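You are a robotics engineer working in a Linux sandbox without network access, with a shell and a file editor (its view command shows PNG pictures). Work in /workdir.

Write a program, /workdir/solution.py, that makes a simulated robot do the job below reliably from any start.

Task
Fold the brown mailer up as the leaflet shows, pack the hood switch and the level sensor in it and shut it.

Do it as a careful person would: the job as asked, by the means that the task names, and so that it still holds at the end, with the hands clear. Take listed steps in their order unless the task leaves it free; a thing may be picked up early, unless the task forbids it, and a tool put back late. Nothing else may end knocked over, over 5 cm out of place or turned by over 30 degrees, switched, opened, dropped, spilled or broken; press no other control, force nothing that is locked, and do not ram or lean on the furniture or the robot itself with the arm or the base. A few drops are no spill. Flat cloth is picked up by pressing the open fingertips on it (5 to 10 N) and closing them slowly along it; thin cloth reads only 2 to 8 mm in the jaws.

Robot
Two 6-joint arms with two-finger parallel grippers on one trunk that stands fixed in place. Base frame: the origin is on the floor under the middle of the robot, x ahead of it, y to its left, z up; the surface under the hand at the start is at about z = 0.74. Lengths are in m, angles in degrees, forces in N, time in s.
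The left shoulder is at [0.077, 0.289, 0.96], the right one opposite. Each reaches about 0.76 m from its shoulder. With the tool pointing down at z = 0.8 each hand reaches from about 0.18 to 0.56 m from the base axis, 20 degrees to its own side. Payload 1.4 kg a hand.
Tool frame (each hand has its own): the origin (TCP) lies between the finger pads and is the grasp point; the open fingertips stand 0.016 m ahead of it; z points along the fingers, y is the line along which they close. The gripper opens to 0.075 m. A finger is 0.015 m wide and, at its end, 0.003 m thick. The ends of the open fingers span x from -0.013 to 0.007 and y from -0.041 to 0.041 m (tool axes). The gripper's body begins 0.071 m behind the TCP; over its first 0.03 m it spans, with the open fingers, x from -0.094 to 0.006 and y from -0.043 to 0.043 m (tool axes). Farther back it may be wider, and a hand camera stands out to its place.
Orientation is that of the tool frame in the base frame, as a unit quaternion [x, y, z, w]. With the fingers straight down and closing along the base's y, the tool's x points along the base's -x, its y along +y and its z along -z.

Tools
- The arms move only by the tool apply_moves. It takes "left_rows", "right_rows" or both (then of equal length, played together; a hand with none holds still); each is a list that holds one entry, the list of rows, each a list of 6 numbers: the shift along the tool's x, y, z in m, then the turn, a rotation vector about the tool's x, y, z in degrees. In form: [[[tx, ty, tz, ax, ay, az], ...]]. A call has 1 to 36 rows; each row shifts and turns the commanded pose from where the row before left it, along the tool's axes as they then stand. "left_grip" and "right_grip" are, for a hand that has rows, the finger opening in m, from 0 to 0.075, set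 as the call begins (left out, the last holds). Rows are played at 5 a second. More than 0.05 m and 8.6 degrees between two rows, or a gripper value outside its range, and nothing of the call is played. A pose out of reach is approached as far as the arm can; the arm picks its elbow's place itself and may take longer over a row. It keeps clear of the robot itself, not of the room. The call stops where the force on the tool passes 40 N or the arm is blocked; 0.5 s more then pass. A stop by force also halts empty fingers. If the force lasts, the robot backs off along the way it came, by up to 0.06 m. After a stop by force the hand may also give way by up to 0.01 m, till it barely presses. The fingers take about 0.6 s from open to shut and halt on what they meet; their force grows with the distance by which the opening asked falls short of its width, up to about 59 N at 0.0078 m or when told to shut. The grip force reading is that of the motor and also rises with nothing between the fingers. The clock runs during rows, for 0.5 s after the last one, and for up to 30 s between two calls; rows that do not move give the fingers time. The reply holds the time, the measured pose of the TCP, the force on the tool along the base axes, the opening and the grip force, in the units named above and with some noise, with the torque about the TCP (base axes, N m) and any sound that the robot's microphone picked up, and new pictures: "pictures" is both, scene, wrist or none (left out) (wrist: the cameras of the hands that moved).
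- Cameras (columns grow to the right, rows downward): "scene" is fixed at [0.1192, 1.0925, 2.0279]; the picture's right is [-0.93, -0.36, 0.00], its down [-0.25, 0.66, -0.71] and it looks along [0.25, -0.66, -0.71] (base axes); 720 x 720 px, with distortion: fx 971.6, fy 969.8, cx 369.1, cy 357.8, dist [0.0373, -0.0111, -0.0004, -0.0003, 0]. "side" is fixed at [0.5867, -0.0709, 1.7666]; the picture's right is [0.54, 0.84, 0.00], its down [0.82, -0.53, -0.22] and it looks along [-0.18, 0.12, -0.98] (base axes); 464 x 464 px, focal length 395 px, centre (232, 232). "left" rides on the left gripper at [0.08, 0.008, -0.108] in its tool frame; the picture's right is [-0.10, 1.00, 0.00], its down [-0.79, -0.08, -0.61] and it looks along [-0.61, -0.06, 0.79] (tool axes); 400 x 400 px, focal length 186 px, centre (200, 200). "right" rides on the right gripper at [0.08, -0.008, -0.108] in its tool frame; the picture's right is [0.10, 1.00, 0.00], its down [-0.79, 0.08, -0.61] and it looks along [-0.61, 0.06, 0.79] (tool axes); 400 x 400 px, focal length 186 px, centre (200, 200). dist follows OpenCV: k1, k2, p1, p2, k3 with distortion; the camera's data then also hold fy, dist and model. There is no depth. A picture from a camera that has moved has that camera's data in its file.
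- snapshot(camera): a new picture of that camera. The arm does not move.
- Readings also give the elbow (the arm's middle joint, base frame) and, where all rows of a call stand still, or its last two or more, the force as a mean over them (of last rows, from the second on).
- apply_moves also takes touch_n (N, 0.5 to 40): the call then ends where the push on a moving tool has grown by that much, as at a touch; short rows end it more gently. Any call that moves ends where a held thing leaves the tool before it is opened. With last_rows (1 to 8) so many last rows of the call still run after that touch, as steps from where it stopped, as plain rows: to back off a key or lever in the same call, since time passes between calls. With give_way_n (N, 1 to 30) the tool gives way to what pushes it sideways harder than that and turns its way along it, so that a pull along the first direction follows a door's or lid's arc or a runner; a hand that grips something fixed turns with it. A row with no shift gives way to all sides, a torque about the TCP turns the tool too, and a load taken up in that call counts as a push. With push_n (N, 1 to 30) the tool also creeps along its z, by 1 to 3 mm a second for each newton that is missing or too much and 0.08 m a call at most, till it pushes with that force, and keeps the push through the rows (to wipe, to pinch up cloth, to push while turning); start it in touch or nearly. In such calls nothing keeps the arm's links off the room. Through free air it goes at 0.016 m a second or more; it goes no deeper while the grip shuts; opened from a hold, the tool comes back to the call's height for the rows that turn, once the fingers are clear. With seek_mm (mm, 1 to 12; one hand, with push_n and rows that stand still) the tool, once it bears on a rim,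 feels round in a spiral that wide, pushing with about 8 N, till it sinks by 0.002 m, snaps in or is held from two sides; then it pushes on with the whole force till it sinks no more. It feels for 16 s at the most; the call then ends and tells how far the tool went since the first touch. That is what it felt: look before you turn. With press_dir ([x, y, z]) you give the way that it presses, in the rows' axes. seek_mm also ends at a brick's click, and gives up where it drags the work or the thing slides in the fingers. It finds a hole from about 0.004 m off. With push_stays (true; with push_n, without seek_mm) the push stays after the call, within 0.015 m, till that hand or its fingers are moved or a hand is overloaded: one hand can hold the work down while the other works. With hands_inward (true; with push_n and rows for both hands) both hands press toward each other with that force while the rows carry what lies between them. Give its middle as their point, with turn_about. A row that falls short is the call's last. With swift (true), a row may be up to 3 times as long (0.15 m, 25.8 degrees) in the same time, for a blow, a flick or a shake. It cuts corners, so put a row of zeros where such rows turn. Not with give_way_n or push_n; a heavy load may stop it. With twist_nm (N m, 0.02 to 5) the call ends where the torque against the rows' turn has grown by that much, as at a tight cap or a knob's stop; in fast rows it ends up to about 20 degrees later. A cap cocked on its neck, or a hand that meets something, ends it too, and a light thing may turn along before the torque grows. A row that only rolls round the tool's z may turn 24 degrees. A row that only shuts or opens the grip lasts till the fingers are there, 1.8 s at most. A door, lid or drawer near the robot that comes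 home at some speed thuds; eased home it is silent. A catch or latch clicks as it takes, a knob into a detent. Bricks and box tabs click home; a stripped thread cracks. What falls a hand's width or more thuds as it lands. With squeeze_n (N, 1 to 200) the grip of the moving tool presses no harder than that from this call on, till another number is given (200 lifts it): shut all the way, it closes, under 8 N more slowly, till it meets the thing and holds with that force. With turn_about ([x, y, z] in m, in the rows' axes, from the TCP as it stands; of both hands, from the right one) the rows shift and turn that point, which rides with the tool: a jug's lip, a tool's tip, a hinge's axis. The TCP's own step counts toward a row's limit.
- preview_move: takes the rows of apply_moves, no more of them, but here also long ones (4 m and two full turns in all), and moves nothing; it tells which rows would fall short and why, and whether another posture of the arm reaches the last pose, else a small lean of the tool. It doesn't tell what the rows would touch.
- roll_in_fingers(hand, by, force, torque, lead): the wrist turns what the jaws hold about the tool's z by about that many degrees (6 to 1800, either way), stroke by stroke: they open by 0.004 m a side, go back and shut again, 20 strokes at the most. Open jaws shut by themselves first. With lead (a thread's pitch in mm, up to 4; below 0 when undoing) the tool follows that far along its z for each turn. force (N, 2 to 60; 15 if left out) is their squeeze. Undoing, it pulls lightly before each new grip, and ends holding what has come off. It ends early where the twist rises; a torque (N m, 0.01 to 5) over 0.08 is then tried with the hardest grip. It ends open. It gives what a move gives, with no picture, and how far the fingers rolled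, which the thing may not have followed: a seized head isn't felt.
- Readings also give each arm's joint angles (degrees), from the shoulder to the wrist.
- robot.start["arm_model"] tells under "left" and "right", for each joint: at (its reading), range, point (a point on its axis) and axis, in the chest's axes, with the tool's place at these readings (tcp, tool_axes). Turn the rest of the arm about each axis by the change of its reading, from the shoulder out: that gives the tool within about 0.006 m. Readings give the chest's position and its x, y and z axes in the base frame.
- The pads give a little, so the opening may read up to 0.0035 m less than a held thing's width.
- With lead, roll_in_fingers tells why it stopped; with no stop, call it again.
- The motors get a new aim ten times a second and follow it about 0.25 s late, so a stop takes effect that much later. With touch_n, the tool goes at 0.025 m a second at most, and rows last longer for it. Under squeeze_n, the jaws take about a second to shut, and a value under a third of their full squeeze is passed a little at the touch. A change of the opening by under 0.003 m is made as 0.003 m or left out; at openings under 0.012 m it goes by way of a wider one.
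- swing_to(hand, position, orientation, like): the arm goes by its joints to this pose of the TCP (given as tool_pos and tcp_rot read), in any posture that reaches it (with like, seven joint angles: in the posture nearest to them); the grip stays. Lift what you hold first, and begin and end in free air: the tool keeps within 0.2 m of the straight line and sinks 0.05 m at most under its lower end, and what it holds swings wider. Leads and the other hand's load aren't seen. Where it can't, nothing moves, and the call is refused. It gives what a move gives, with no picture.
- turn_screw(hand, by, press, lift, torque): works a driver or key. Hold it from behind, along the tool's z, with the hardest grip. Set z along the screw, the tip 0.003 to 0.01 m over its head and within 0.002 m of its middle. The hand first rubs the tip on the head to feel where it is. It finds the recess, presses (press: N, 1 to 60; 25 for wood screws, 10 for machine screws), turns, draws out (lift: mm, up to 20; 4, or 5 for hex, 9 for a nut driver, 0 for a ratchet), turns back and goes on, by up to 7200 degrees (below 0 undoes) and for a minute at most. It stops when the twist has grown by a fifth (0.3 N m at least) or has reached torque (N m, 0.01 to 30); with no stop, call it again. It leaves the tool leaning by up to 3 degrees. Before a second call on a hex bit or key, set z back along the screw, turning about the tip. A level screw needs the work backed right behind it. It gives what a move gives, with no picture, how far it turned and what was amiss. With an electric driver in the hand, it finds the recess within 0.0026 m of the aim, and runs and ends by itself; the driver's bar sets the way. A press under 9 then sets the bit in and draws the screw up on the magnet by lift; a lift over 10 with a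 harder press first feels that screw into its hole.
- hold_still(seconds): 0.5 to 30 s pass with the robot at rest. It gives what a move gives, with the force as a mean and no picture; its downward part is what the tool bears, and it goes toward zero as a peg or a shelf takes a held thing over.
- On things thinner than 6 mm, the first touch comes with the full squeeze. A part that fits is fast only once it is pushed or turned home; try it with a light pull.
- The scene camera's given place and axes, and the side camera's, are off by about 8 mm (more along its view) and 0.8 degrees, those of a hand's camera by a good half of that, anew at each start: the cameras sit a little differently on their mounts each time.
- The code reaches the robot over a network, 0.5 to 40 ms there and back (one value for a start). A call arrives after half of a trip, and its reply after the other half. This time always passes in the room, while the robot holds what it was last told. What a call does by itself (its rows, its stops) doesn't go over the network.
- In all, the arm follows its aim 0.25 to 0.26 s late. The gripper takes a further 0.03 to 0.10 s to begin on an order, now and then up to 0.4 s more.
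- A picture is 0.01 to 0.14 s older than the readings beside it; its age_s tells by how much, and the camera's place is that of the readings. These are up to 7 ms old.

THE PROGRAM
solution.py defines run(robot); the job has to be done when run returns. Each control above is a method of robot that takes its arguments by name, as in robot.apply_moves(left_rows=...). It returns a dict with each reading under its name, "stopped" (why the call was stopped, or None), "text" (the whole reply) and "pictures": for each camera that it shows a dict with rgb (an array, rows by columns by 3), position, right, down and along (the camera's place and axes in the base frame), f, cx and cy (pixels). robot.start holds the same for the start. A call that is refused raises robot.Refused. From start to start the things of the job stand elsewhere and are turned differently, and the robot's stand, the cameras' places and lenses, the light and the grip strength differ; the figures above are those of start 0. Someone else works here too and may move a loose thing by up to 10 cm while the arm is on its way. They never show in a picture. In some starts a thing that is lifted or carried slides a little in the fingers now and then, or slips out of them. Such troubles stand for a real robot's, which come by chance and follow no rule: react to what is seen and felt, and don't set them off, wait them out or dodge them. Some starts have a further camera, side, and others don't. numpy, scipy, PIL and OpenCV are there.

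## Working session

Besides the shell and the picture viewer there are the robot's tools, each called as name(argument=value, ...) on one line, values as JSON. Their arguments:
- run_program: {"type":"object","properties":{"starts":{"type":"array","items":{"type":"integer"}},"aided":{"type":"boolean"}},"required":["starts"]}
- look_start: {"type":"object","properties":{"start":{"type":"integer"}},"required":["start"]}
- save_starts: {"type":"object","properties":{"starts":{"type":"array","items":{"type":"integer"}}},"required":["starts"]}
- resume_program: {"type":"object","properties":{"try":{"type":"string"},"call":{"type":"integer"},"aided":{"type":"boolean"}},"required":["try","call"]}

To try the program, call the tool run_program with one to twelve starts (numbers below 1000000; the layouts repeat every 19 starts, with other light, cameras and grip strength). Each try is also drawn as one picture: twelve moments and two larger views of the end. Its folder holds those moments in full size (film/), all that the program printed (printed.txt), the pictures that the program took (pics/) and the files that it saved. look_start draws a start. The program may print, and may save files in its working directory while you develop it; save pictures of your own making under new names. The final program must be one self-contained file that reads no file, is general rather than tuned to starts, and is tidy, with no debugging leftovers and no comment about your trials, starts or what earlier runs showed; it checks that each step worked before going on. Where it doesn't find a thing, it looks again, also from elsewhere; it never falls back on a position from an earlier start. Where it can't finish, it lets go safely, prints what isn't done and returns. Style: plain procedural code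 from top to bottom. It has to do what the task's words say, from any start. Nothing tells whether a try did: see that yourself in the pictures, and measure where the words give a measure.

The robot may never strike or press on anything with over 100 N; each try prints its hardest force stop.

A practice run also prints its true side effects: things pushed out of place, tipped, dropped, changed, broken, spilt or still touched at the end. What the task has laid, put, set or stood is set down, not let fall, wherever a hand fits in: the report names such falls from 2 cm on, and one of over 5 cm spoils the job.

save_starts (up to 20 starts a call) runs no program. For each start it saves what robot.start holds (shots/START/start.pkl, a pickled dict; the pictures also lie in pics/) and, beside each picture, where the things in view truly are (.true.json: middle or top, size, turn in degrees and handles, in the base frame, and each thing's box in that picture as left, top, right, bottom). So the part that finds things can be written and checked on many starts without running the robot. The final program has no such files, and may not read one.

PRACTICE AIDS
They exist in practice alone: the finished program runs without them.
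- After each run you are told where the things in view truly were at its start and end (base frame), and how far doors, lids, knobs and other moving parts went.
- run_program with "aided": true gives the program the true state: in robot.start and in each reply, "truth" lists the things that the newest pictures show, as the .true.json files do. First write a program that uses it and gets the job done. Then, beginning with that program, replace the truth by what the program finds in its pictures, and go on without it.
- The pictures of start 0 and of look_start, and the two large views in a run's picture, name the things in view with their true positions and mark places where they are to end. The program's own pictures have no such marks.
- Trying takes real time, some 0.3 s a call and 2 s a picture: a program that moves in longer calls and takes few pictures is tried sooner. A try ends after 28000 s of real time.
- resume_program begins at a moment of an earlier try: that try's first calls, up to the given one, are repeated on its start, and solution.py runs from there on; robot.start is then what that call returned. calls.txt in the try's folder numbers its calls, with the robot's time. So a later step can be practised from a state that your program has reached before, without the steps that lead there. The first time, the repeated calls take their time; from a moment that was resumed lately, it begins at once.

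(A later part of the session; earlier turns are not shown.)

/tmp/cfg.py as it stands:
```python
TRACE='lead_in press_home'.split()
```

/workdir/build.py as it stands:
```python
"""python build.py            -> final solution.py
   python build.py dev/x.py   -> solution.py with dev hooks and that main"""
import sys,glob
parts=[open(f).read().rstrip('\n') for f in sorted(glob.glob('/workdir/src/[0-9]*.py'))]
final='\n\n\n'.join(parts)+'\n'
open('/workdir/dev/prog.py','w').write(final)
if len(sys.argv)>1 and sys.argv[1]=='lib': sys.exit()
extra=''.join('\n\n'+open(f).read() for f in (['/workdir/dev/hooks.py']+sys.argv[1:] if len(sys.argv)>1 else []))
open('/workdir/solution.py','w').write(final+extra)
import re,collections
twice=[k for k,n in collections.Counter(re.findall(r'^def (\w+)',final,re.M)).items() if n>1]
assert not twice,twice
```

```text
truly, at the end (base frame, m): brown mailer middle [0.395, 0.05, 0.741], turned -102.0 degrees; hood switch middle [0.406, 0.087, 0.751], turned -12.0 degrees; brown mailer inside top [0.398, 0.049, 0.743], turned -102.0 degrees; level sensor middle [0.394, 0.026, 0.751], turned -163.0 degrees; brown mailer right wall top middle [0.376, -0.034, 0.797], turned to 82.7 degrees (shut 90.0, open 0.0); brown mailer left wall top middle [0.413, 0.133, 0.796], turned to 93.9 degrees (shut 90.0, open 0.0); brown mailer right outer wall middle [0.376, -0.037, 0.769], turned to 89.5 degrees (shut 90.0, open 0.0); brown mailer right lid wing middle [0.379, -0.026, 0.774], turned to 90.1 degrees (shut 90.0, open 0.0); brown mailer right inner wall middle [0.377, -0.03, 0.771], turned to 96.5 degrees (shut 90.0, open 0.0); brown mailer left outer wall middle [0.414, 0.136, 0.769], turned to 89.5 degrees (shut 90.0, open 0.0); brown mailer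 left front ear middle [0.385, 0.139, 0.768], turned to 89.4 degrees (shut 90.0, open 0.0); brown mailer left lid wing middle [0.412, 0.125, 0.774], turned to 88.8 degrees (shut 90.0, open 0.0); brown mailer left inner wall middle [0.412, 0.129, 0.769], turned to 85.3 degrees (shut 90.0, open 0.0); brown mailer right back ear middle [0.403, -0.039, 0.767], turned to 89.4 degrees (shut 90.0, open 0.0); brown mailer left back ear middle [0.439, 0.127, 0.767], turned to 89.4 degrees (shut 90.0, open 0.0); brown mailer lid middle [0.395, 0.05, 0.794], turned to 91.5 degrees (shut 90.0, open 0.0)
truly, parts that move: brown mailer right front ear turns from 90 (shut) to 0 (open) degrees: -0 at the start, -28.1 to 160.1 on the way, 89.4 at the end; brown mailer right outer wall turns from 90 (shut) to 0 (open) degrees: -0 at the start, -0 to 90.5 on the way, 89.5 at the end; brown mailer right wall top turns from 90 (shut) to 0 (open) degrees: -0 at the start, -0 to 88.5 on the way, 82.7 at the end; brown mailer left front ear turns from 90 (shut) to 0 (open) degrees: -0 at the start, -29.5 to 151.7 on the way, 89.4 at the end; brown mailer front wall turns from 90 (shut) to 0 (open) degrees: 0 at the start, 0 to 92.9 on the way, 89.2 at the end; brown mailer right inner wall turns from 90 (shut) to 0 (open) degrees: -0 at the start, -0 to 108.1 on the way, 96.5 at the end; brown mailer left outer wall turns from 90 (shut) to 0 (open) degrees: -0 at the start, -0 to 90.5 on the way, 89.5 at the end; brown mailer left wall top turns from 90 (shut) to 0 (open) degrees: -0 at the start, -0 to 99.1 on the way, 93.9 at the end
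The mailer is folded, packed and shut.

start 142: the program ran to its end; ended at 982 s after 591 calls; force stops 1, the hardest at 40 N; side effects: none; picture: runs/123_start142/film.png
truly, at the start (base frame, m): brown mailer middle [0.463, -0.087, 0.741], turned -104.0 degrees; hood switch middle [0.57, 0.149, 0.748], turned -113.0 degrees; brown mailer inside top [0.467, -0.088, 0.743], turned -104.0 degrees; level sensor middle [0.437, -0.504, 0.748], turned -78.0 degrees; brown mailer right front ear middle [0.365, -0.172, 0.741], turned to -0.0 degrees (shut 90.0, open 0.0); brown mailer right inner wall middle [0.421, -0.259, 0.741], turned to -0.0 degrees (shut 90.0, open 0.0); brown mailer right wall top middle [0.428, -0.23, 0.741], turned to -0.0 degrees (shut 90.0, open 0.0); brown mailer right outer wall middle [0.436, -0.2, 0.741], turned to -0.0 degrees (shut 90.0, open 0.0); brown mailer front wall middle [0.389, -0.069, 0.741], turned to 0.0 degrees (shut 90.0, open 0.0); brown mailer right back ear middle [0.511, -0.208, 0.741], turned to 0.0 degrees (shut 90.0, open 0.0); brown mailer back wall middle [0.537, -0.105, 0.741], turned to -0.0 degrees (shut 90.0, open 0.0); brown mailer right lid wing middle [0.588, -0.216, 0.741], turned to 0.0 degrees (shut 90.0, open 0.0); brown mailer left front ear middle [0.415, 0.034, 0.741], turned to -0.0 degrees (shut 90.0, open 0.0); brown mailer left outer wall middle [0.49, 0.026, 0.741], turned to -0.0 degrees (shut 90.0, open 0.0); brown mailer lid middle [0.61, -0.122, 0.741], turned to -0.0 degrees (shut 90.0, open 0.0); brown mailer left back ear middle [0.56, -0.001, 0.741], turned to 0.0 degrees (shut 90.0, open 0.0)
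truly, at the end (base frame, m): brown mailer middle [0.406, -0.193, 0.741], turned -83.0 degrees; hood switch middle [0.398, -0.142, 0.751], turned -166.0 degrees; brown mailer inside top [0.41, -0.193, 0.743], turned -83.0 degrees; level sensor middle [0.402, -0.222, 0.751], turned -21.0 degrees; brown mailer right lid wing middle [0.468, -0.283, 0.844], turned to 0.2 degrees (shut 90.0, open 0.0); brown mailer tuck flap middle [0.457, -0.187, 0.915], turned to -0.2 degrees (shut 90.0, open 0.0); brown mailer left lid wing middle [0.447, -0.091, 0.844], turned to -9.4 degrees (shut 90.0, open 0.0); brown mailer right wall top middle [0.417, -0.278, 0.797], turned to 85.8 degrees (shut 90.0, open 0.0); brown mailer left wall top middle [0.396, -0.109, 0.797], turned to 86.2 degrees (shut 90.0, open 0.0); brown mailer lid middle [0.456, -0.187, 0.844], turned to -1.0 degrees (shut 90.0, open 0.0); brown mailer right outer wall middle [0.417, -0.281, 0.769], turned to 89.5 degrees (shut 90.0, open 0.0); brown mailer right inner wall middle [0.416, -0.274, 0.77], turned to 93.5 degrees (shut 90.0, open 0.0); brown mailer right back ear middle [0.444, -0.275, 0.768], turned to 89.4 degrees (shut 90.0, open 0.0); brown mailer right front ear middle [0.389, -0.281, 0.768], turned to 89.4 degrees (shut 90.0, open 0.0); brown mailer left outer wall middle [0.396, -0.106, 0.769], turned to 89.5 degrees (shut 90.0, open 0.0); brown mailer left front ear middle [0.368, -0.112, 0.768], turned to 89.4 degrees (shut 90.0, open 0.0)
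truly, parts that move: brown mailer right front ear turns from 90 (shut) to 0 (open) degrees: -0 at the start, -26.8 to 148.9 on the way, 89.4 at the end; brown mailer right inner wall turns from 90 (shut) to 0 (open) degrees: -0 at the start, -0 to 111.3 on the way, 93.5 at the end; brown mailer right wall top turns from 90 (shut) to 0 (open) degrees: -0 at the start, -0 to 98.6 on the way, 85.8 at the end; brown mailer right outer wall turns from 90 (shut) to 0 (open) degrees: -0 at the start, -0 to 90.5 on the way, 89.5 at the end; brown mailer front wall turns from 90 (shut) to 0 (open) degrees: 0 at the start, 0 to 92.9 on the way, 89.4 at the end; brown mailer right back ear turns from 90 (shut) to 0 (open) degrees: 0 at the start, -27.1 to 171.1 on the way, 89.4 at the end; brown mailer back wall turns from 90 (shut) to 0 (open) degrees: -0 at the start, -0 to 146.7 on the way, 90.1 at the end; brown mailer right lid wing turns from 90 (shut) to 0 (open) degrees: 0 at the start, -0.1 to 0.9 on the way, 0.2 at the end
trying again, since the hood switch could not be picked up
trying again, since the hood switch could not be picked up
trying again, since stopped in row 8 (right hand): the force on the tool passed its limit at 40 N (the readings are from after the stop); the commanded pose is now the measured one
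trying again, since the right hand cannot reach a pose
trying again, since the right hand cannot reach a pose
trying again, since the right hand cannot reach a pose
trying again, since the right hand cannot reach a pose
Not done: shutting the mailer, since the right hand cannot reach a pose.

start 143: the program ran to its end; ended at 809 s after 507 calls; force stops 0; side effects: none; picture: runs/123_start143/film.png
truly, at the start (base frame, m): brown mailer middle [0.408, -0.105, 0.741], turned -113.0 degrees; hood switch middle [0.495, 0.24, 0.748], turned -106.0 degrees; brown mailer inside top [0.412, -0.107, 0.743], turned -113.0 degrees; level sensor middle [0.458, -0.351, 0.748], turned -88.0 degrees; brown mailer right inner wall middle [0.34, -0.268, 0.741], turned to -0.0 degrees (shut 90.0, open 0.0); brown mailer right wall top middle [0.352, -0.241, 0.741], turned to -0.0 degrees (shut 90.0, open 0.0); brown mailer right outer wall middle [0.364, -0.212, 0.741], turned to -0.0 degrees (shut 90.0, open 0.0); brown mailer right front ear middle [0.298, -0.174, 0.741], turned to -0.0 degrees (shut 90.0, open 0.0); brown mailer right back ear middle [0.437, -0.232, 0.741], turned to 0.0 degrees (shut 90.0, open 0.0); brown mailer right lid wing middle [0.511, -0.253, 0.741], turned to 0.0 degrees (shut 90.0, open 0.0)
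truly, at the end (base frame, m): brown mailer middle [0.397, 0.054, 0.741], turned -102.0 degrees; hood switch middle [0.396, 0.09, 0.751], turned 169.0 degrees; brown mailer inside top [0.401, 0.053, 0.743], turned -102.0 degrees; level sensor middle [0.378, 0.029, 0.751], turned -45.0 degrees; brown mailer right wall top middle [0.379, -0.029, 0.797], turned to 83.1 degrees (shut 90.0, open 0.0); brown mailer left wall top middle [0.415, 0.137, 0.796], turned to 94.2 degrees (shut 90.0, open 0.0); brown mailer right outer wall middle [0.378, -0.032, 0.769], turned to 89.5 degrees (shut 90.0, open 0.0); brown mailer right front ear middle [0.351, -0.023, 0.768], turned to 89.4 degrees (shut 90.0, open 0.0); brown mailer right lid wing middle [0.381, -0.022, 0.774], turned to 89.1 degrees (shut 90.0, open 0.0); brown mailer left outer wall middle [0.416, 0.141, 0.769], turned to 89.5 degrees (shut 90.0, open 0.0); brown mailer right inner wall middle [0.379, -0.025, 0.771], turned to 96.0 degrees (shut 90.0, open 0.0); brown mailer left front ear middle [0.388, 0.143, 0.768], turned to 89.4 degrees (shut 90.0, open 0.0); brown mailer left lid wing middle [0.415, 0.129, 0.774], turned to 89.9 degrees (shut 90.0, open 0.0); brown mailer left inner wall middle [0.415, 0.134, 0.769], turned to 85.0 degrees (shut 90.0, open 0.0); brown mailer right back ear middle [0.405, -0.035, 0.767], turned to 89.4 degrees (shut 90.0, open 0.0); brown mailer left back ear middle [0.442, 0.131, 0.767], turned to 89.6 degrees (shut 90.0, open 0.0)
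truly, parts that move: brown mailer right inner wall turns from 90 (shut) to 0 (open) degrees: -0 at the start, -0 to 111 on the way, 96 at the end; brown mailer right wall top turns from 90 (shut) to 0 (open) degrees: -0 at the start, -0 to 91.4 on the way, 83.1 at the end; brown mailer right outer wall turns from 90 (shut) to 0 (open) degrees: -0 at the start, -0 to 90.5 on the way, 89.5 at the end; brown mailer right front ear turns from 90 (shut) to 0 (open) degrees: -0 at the start, -27.9 to 161.8 on the way, 89.4 at the end; brown mailer right back ear turns from 90 (shut) to 0 (open) degrees: 0 at the start, -29 to 172 on the way, 89.4 at the end; brown mailer right lid wing turns from 90 (shut) to 0 (open) degrees: 0 at the start, -1.3 to 162.5 on the way, 89.1 at the end; brown mailer front wall turns from 90 (shut) to 0 (open) degrees: 0 at the start, 0 to 92.9 on the way, 89.2 at the end; brown mailer left front ear turns from 90 (shut) to 0 (open) degrees: -0 at the start, -28.8 to 146.6 on the way, 89.4 at the end
The mailer is folded, packed and shut.

start 149: the program ran to its end; ended at 807 s after 495 calls; force stops 0; side effects: none; picture: runs/123_start149/film.png
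truly, at the start (base frame, m): brown mailer middle [0.26, 0.023, 0.741], turned -101.0 degrees; hood switch middle [0.403, 0.282, 0.748], turned -93.0 degrees; brown mailer inside top [0.264, 0.023, 0.743], turned -101.0 degrees; level sensor middle [0.275, -0.333, 0.748], turned -116.0 degrees; brown mailer right back ear middle [0.314, -0.095, 0.741], turned to 0.0 degrees (shut 90.0, open 0.0); brown mailer right wall top middle [0.233, -0.121, 0.741], turned to -0.0 degrees (shut 90.0, open 0.0); brown mailer right inner wall middle [0.227, -0.15, 0.741], turned to -0.0 degrees (shut 90.0, open 0.0); brown mailer right outer wall middle [0.238, -0.09, 0.741], turned to -0.0 degrees (shut 90.0, open 0.0); brown mailer right lid wing middle [0.391, -0.1, 0.741], turned to 0.0 degrees (shut 90.0, open 0.0); brown mailer back wall middle [0.335, 0.009, 0.741], turned to -0.0 degrees (shut 90.0, open 0.0); brown mailer right front ear middle [0.167, -0.067, 0.741], turned to -0.0 degrees (shut 90.0, open 0.0); brown mailer lid middle [0.409, -0.005, 0.741], turned to -0.0 degrees (shut 90.0, open 0.0); brown mailer front wall middle [0.185, 0.038, 0.741], turned to 0.0 degrees (shut 90.0, open 0.0); brown mailer tuck flap middle [0.479, -0.018, 0.741], turned to -0.0 degrees (shut 90.0, open 0.0); brown mailer left back ear middle [0.353, 0.114, 0.741], turned to 0.0 degrees (shut 90.0, open 0.0); brown mailer left lid wing middle [0.427, 0.09, 0.741], turned to 0.0 degrees (shut 90.0, open 0.0)
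truly, at the end (base frame, m): brown mailer middle [0.411, 0.023, 0.741], turned -87.0 degrees; hood switch middle [0.41, 0.055, 0.751], turned 2.0 degrees; brown mailer inside top [0.415, 0.023, 0.743], turned -87.0 degrees; level sensor middle [0.408, -0.011, 0.751], turned -147.0 degrees; brown mailer left wall top middle [0.407, 0.108, 0.797], turned to 80.1 degrees (shut 90.0, open 0.0); brown mailer right wall top middle [0.415, -0.062, 0.796], turned to 93.1 degrees (shut 90.0, open 0.0); brown mailer right outer wall middle [0.415, -0.066, 0.769], turned to 89.5 degrees (shut 90.0, open 0.0); brown mailer left outer wall middle [0.407, 0.111, 0.769], turned to 89.6 degrees (shut 90.0, open 0.0); brown mailer left front ear middle [0.379, 0.106, 0.768], turned to 89.4 degrees (shut 90.0, open 0.0); brown mailer right front ear middle [0.387, -0.064, 0.768], turned to 89.4 degrees (shut 90.0, open 0.0); brown mailer left lid wing middle [0.408, 0.099, 0.774], turned to 90.9 degrees (shut 90.0, open 0.0); brown mailer right lid wing middle [0.416, -0.054, 0.774], turned to 90.7 degrees (shut 90.0, open 0.0); brown mailer left inner wall middle [0.407, 0.104, 0.771], turned to 99.0 degrees (shut 90.0, open 0.0); brown mailer right inner wall middle [0.415, -0.059, 0.769], turned to 86.1 degrees (shut 90.0, open 0.0); brown mailer right back ear middle [0.442, -0.061, 0.767], turned to 89.9 degrees (shut 90.0, open 0.0); brown mailer left back ear middle [0.434, 0.109, 0.767], turned to 89.4 degrees (shut 90.0, open 0.0)
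truly, parts that move: brown mailer right back ear turns from 90 (shut) to 0 (open) degrees: 0 at the start, -26.6 to 172 on the way, 89.9 at the end; brown mailer right wall top turns from 90 (shut) to 0 (open) degrees: -0 at the start, -0 to 99 on the way, 93.1 at the end; brown mailer right inner wall turns from 90 (shut) to 0 (open) degrees: -0 at the start, -0 to 111 on the way, 86.1 at the end; brown mailer right outer wall turns from 90 (shut) to 0 (open) degrees: -0 at the start, -0 to 90.5 on the way, 89.5 at the end; brown mailer right lid wing turns from 90 (shut) to 0 (open) degrees: 0 at the start, -30.9 to 164.3 on the way, 90.7 at the end; brown mailer back wall turns from 90 (shut) to 0 (open) degrees: -0 at the start, -0 to 147.1 on the way, 91.2 at the end; brown mailer right front ear turns from 90 (shut) to 0 (open) degrees: -0 at the start, -28.6 to 156.8 on the way, 89.4 at the end; brown mailer lid turns from 90 (shut) to 0 (open) degrees: -0 at the start, -0.7 to 91.5 on the way, 91.5 at the end
The mailer is folded, packed and shut.
```

View /workdir/runs/123_start136/film.png

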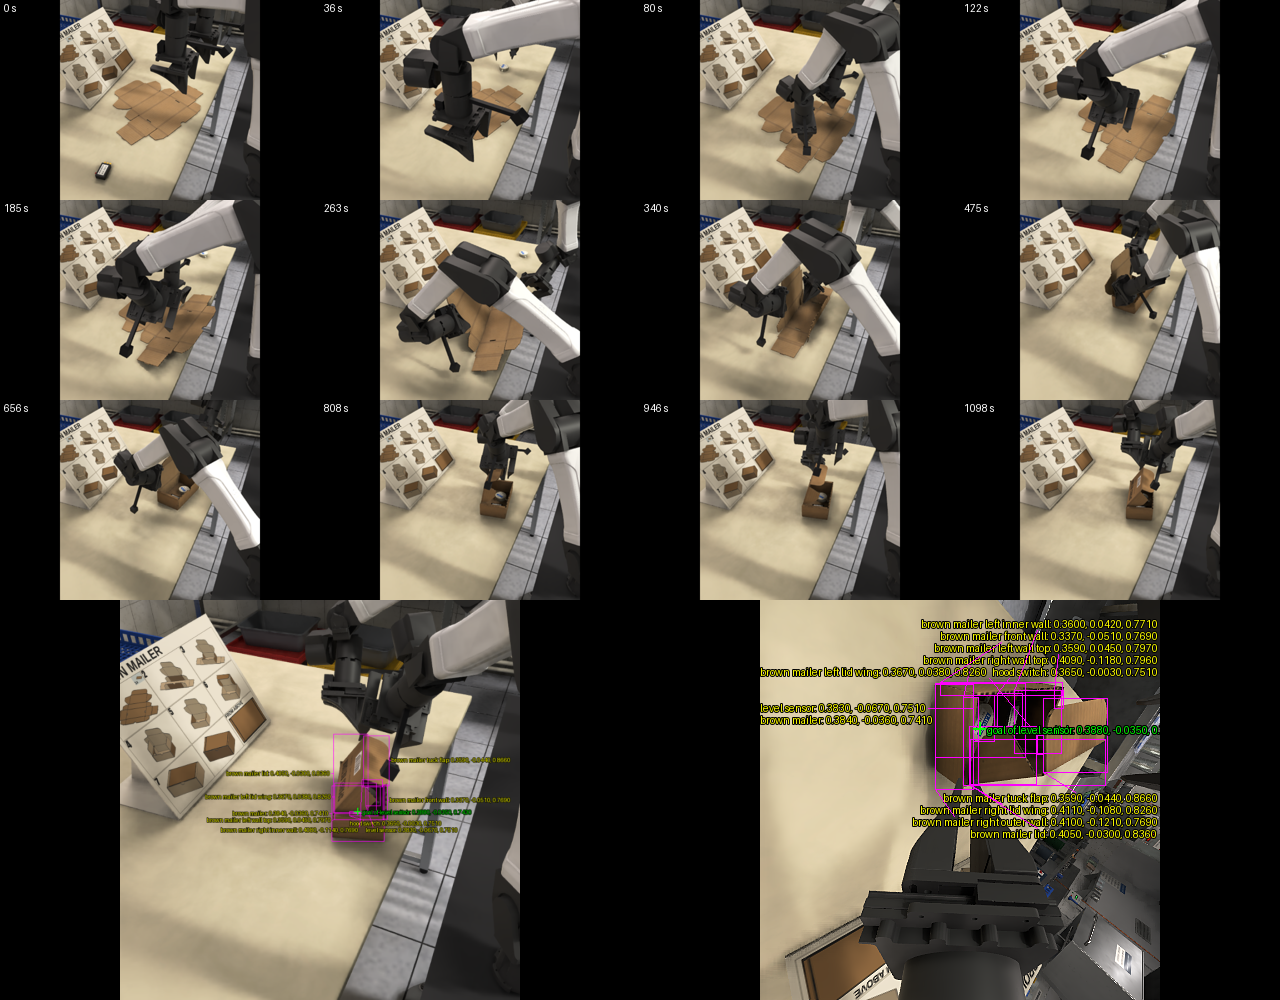

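```bash
cd /workdir && cp solution.py /workdir/final_v1.py && cat src/75_lid.py
```

```text
# ---------------------------------------------------------------- the lid

def flap_grasp(hand, name, a):
    u, v, outward = (0.214, 0.025, 38) if name == 'tuck' else (0.15, 0.094, 55)
    return panel_at(name, a) @ tool_at(np.array([u, SIDE[hand] * v, MID]), over_lid(hand, outward), TIP * Z)


def astride(hand, name, beyond, inside, width):
    """The open jaws over a flap's hinge, the front fingertip so far beyond it and inside the lid; and that tip."""
    tuck = name == 'tuck'
    R = over_lid(hand, 38 if tuck else 74)
    tip = finger(R, Z, width, 0.004 * tuck)
    hinge = HINGES[name][0] + (Y * SIDE[hand] * 0.03 if tuck else X * 0.15)
    return panel('lid', S.angles) @ tool_at(hinge + PANELS[name][1] * beyond + Z * inside, R, tip), tip


def on_flap(hand, name, a, radius, width=0.046):
    """The front fingertip on the outer face of a flap that is folded so far."""
    c, s = cs(a)
    return astride(hand, name, radius * c + 0.0015 * s, radius * s - 0.0045 * max(c, 0), width)


def above(hand, forward):
    """Tool axes that close along the mailer's x and lean to the hand's own side and so far toward the front."""
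    return turn(Y, -forward) @ facing(lean((Y * SIDE[hand], 38)), X, Y * SIDE[hand])


def on_top(hand, name, u, forward, width, **angles):
    """The rear fingertip on the lid or the front one on the tuck flap; and that tip."""
    R = above(hand, forward)
    tip = finger(R, X if name == 'lid' else -X, width, 0.006)
    return tool_at(tf(panel(name, {**S.angles, **angles}), [u, -SIDE[hand] * 0.012, 0]), R, tip), tip


def on_tuck(hand, lid, tuck, width):
    """From 49 degrees on, the tool turns with the lid."""
    return on_top(hand, 'tuck', 0.234, max(0, lid - 49), width, lid=lid, tuck=tuck)


def on_lid(hand, a):
    return on_top(hand, 'lid', 0.18, 0, 0.075, lid=a)


def flap_work(hand, name):
    return [(hand, flap_grasp(hand, name, a)) for a in (0, 55)] + [
        (hand, on_flap(hand, name, a, 0.04)[0]) for a in (0, 170)]


def first_flaps_work(hand):
    return flap_work(hand, 'tuck') + flap_work(hand, hand + ' wing') + holding(OTHER[hand]) + holding_side(hand)


def last_flaps_work(hand):
    return (flap_work(hand, hand + ' wing') + holding_side(OTHER[hand]) + holding_edge(OTHER[hand])
            + [(hand, on_lid(hand, -10)[0]), (hand, on_tuck(hand, 66, 109, 0.044)[0])])


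def crack(hand, name):
    """Takes the flap by its faces and bends it through the first stiffness of its crease."""
    first = S.angles[name]
    if first > 15:
        return
    G = flap_grasp(hand, name, first)
    torque = panel('lid', S.angles)[:3, :3] @ HINGES[name][1] * (0.18 if name == 'tuck' else 0.1)
    travel(hand, pose(Y * SIDE[hand] * 0.04) @ drawn_back(G, 0.07), drawn_back(G, 0.055), width=0.04)
    go(hand, G, step=0.015)
    pinch(hand, name)
    go(hand, *[push(flap_grasp(hand, name, a), 0 * Z, torque=torque) for a in np.linspace(first, 55, 10)[1:]], angle=8)
    go(hand, *[flap_grasp(hand, name, a) for a in (47, 38, 30)], angle=8.4, rest=0)
    let_go(hand, 0.025, 1)
    go(hand, drawn_back(flap_grasp(hand, name, 30), 0.06), step=0.025, rest=0)
    S.angles[name] = 25
    look(hand, changed=[name])
    expect(name, 15)


def sweep(hand, name, radius, last, force):
    """Folds the flap past a right angle with the front fingertip."""
    first, width = S.angles[name], 0.056
    travel(hand, *[on_flap(hand, name, first - a, 0.068, width)[0] for a in (0, 18)], width=width)
    go(hand, *[on_flap(hand, name, first - a, radius, width)[0] for a in (22, 3)], step=0.008)
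    stroke(hand, name, lambda a: on_flap(hand, name, a, radius, width), last, force)


def stroke(hand, name, place, last, force):
    """Bends a panel with a fingertip that pushes harder where it falls behind and never strains toward the edge."""
    first, extra, nearer = S.angles[name], 0, 0
    for a in np.arange(last, first + 8, -12)[::-1]:
        (G, tip), R = place(a), panel_at(name, a)[:3, :3]
        way, outward, point = R[:, 2], R @ PANELS[name][1], tf(G, tip)
        wrench = push(G, way * (force * min(1, (a - first) / 30) + extra), point)[1]
        go(hand, (pose(-outward * nearer) @ G, wrench), step=0.008)
        lag = point - tf(local(hand), tip)
        extra += 0.6 * way @ lag / (way @ compliance(hand, tip) @ way)
        nearer = 0.7 * abs(outward @ lag)


def fold_tuck(hand):
    """The tuck flap is creased only a little: its spring is what keeps the lid shut."""
    if S.angles['tuck'] > 45:
        return
    steady(hand, 'lid', first_flaps_work(hand))
    crack(hand, 'tuck')
    sweep(hand, 'tuck', 0.039, 105, 3.5)
    G = astride(hand, 'tuck', 0.06, 0.025, 0.056)[0]
    go(hand, *[on_flap(hand, 'tuck', a, 0.036, 0.056)[0] for a in (90, 60)], G, pose(Y * SIDE[hand] * 0.13) @ G,
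       step=0.02, rest=0)
    S.angles['tuck'] = 62
    look(hand, changed=['tuck'])
    expect('tuck', 45)


def fold_wing(hand):
    """Sweeps the wing in and nips it nearly flat against the lid, so that it stays at a right angle."""
    name = hand + ' wing'
    if S.angles[name] > 85:
        return
    if S.angles[OTHER[hand] + ' wing'] < 15:
        steady(hand, 'lid', first_flaps_work(hand))
    else:
        steady(hand, 'side', last_flaps_work(hand))
    crack(hand, name)
    sweep(hand, name, 0.032, 116, 2.2)
    for deep, width, force in ((0.02, 0.034, 1.5), (0.023, 0.025, 1.1), (0.025, 0.016, 0.7), (0.025, 0.011, 0)):
        G, tip = astride(hand, name, -deep, width - 0.003, width)
        go(hand, push(G, -Y * SIDE[hand] * force, tf(G, tip)), step=0.008, width=width)
    wait(0.5)
    go(hand, *[astride(hand, name, *place)[0]
               for place in ((-0.022, 0.03, 0.04), (-0.01, 0.05, 0.062), (0.035, 0.05, 0.062))], rest=0, width=0.062)
    S.angles[name] = 90
    look(hand, changed=[name])
    expect(name, 85)


def open_lid(hand):
    """The back of the shut fingers scoops up the tuck flap's edge and bends the lid upright again."""
    hinge = tf(panel('back', S.angles), HINGES['lid'][0])
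    way = [tool_at(hinge + turn(Y, -a) @ Z * radius, above(hand, 30))
           for a, radius in [(65, 0.19), (82, 0.15)] + [(a, 0.116) for a in np.linspace(80, -16, 7)]]
    travel(hand, pose(Y * SIDE[hand] * 0.14) @ way[0], *way[:2], width=0)
    go(hand, *way[2:])
    go(hand, way[-3], pose(Z * 0.05) @ way[-3], step=0.02, rest=0)
    S.angles['lid'] = 0


def crease_lid(hand):
    """Bends the lid half way down."""
    G = on_lid(hand, S.angles['lid'] - 10)[0]
    travel(hand, pose(Y * SIDE[hand] * 0.1 + Z * 0.08) @ G, pose(Z * 0.06) @ G, width=0.075)
    go(hand, G, step=0.015)
    stroke(hand, 'lid', lambda a: on_lid(hand, a), 48, 2.2)
    G = on_lid(hand, 28)[0]
    go(hand, G, pose(Z * 0.06) @ G, step=0.02, rest=0)
    S.angles['lid'] = 22


def fold_under(hand):
    """The front fingertip presses the tuck flap in, which brings the lid a little lower too."""
    first = S.angles['lid']
    G = on_tuck(hand, first, 30, 0.07)[0]
    travel(hand, pose(Y * SIDE[hand] * 0.1 + Z * 0.06) @ G, pose(Z * 0.04) @ G, width=0.07)
    go(hand, G, rest=0)
    for lid, tuck, width in ((first, 55, 0.07), (first + 7, 70, 0.07), (first / 2 + 26, 85, 0.06), (42, 98, 0.05)):
        G, tip = on_tuck(hand, lid, tuck, width)
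        go(hand, push(G, tuck_force(lid, tuck), tf(G, tip)), step=0.006, width=width)


def tuck_force(lid, tuck):
    return turn(Y, -lid - tuck) @ -X * 0.04 * (tuck - 55)


def lead_in(hand):
    """The jaws hold the lid and the tuck flap as a wedge, and turn that till the flap is behind the front wall."""
    offset, lid = np.zeros(3), 45
    for _ in range(14):
        tuck = min(113, 64 + lid)
        G, tip = on_tuck(hand, lid, tuck, 0.044)
        front = push(G, tuck_force(lid, tuck), tf(G, tip))[1]
        rear = push(G, panel_at('lid', lid)[:3, 2] * min(1.6, 0.2 * (lid - 45)), tf(G, tip * [1, -1, 1]))[1]
        go(hand, (pose(offset) @ G, front + rear), step=0.005, rest=2, width=0.044)
        reached, behind = tf(local(hand), tip * np.array([[1, 1, 1], [1, -1, 1]]))
        if reached[2] < 0.0635 and tf(inv(panel_at('lid', 67.5)), behind)[2] > 0:
            return
        lag = (tf(G, tip) - reached) * (X + Z)
        offset += 0.6 * lag
        if np.linalg.norm(offset) > 0.025:
            break
        if lag[0] < 0.0025:
            lid = min(69.5, lid + 3.5)
    raise Trouble('a flap has caught on a wall')


def press_home(hand):
    """The front finger lets the tuck flap go, and the rear one presses the lid shut."""
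    for a, forward, width, force in ((71, 8, 0.048, 4), (78, 0, 0.06, 5), (90, -8, 0.06, 6), (90, -8, 0.06, 14)):
        G, tip = on_top(hand, 'lid', 0.157, forward, width, lid=a)
        go(hand, push(G, panel_at('lid', a)[:3, 2] * force, tf(G, tip)), step=0.005, rest=2, width=width)
    wait(5)
    go(hand, G, pose(Z * 0.01) @ G, pose(Z * 0.06) @ G)


def shut_lid(hand):
    if S.angles['lid'] > 80:
        return
    if any(S.holds.values()):
        release(OTHER[hand])
        look(*HANDS)
    hold_edge(OTHER[hand])
    if S.angles['lid'] > 30:
        open_lid(hand)
    if S.angles['lid'] < 15:
        crease_lid(hand)
    look(hand, changed=['lid'])
    fold_under(hand)
    lead_in(hand)
    press_home(hand)
    release(OTHER[hand])
    S.angles.update(lid=90, tuck=90)
    wait(4)
    look(*HANDS, changed=['lid'])
    expect('lid', 80)
```

```bash
cd /workdir && ls runs/123_start136 && ls runs/123_start136/pics | tail -50 | tr '\n' ' ' && tail -3 runs/123_start136/calls.txt | cut -c1-400 && cat b.sh && ls dev
```

```text
calls.txt
film
film.png
pics
printed.txt
solution.py
578_right.json 578_right.png 593_left.json 593_left.png 595_left.json 595_left.png 596_right.json 596_right.png 616_left.json 616_left.png 617_right.json 617_right.png 619_left.json 619_left.png 620_right.json 620_right.png 632_left.json 632_left.png 634_left.json 634_left.png 635_right.json 635_right.png 653_left.json 653_left.png 654_right.json 654_right.png 656_left.json 656_left.png 657_right.json 657_right.png 669_left.json 669_left.png 671_left.json 671_left.png 672_right.json 672_right.png 690_left.json 690_left.png 691_right.json 691_right.png 693_left.json 693_left.png 694_right.json 694_right.png 706_left.json 706_left.png 708_left.json 708_left.png 709_right.json 709_right.png 673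 1096.1 s apply_moves
674 1097.6 s apply_moves
675 1098.3 s swing_to
#!/bin/bash
# b.sh [run/stage] [trace names] [last stage] [python]
cd /workdir
{ echo "TRACE='$2'.split()"; [ -n "$1" ] && echo "FROM='${1%/*}/st/${1##*/}'"; [ -n "$3" ] && echo "LAST='$3'"; echo "$4"; } > /tmp/cfg.py
python build.py dev/m1.py /tmp/cfg.py && python -c "
import pickle,sys,solution
if '$1': print('resume call',pickle.load(open('runs/${1%/*}/st/${1##*/}.pkl','rb'))[1])"
dry.py
ed.py
fn.py
hooks.py
lk.py
m1.py
m_survey.py
mv.py
mv2.py
off.py
prog.py
ps.py
tab.py
x1.py
```

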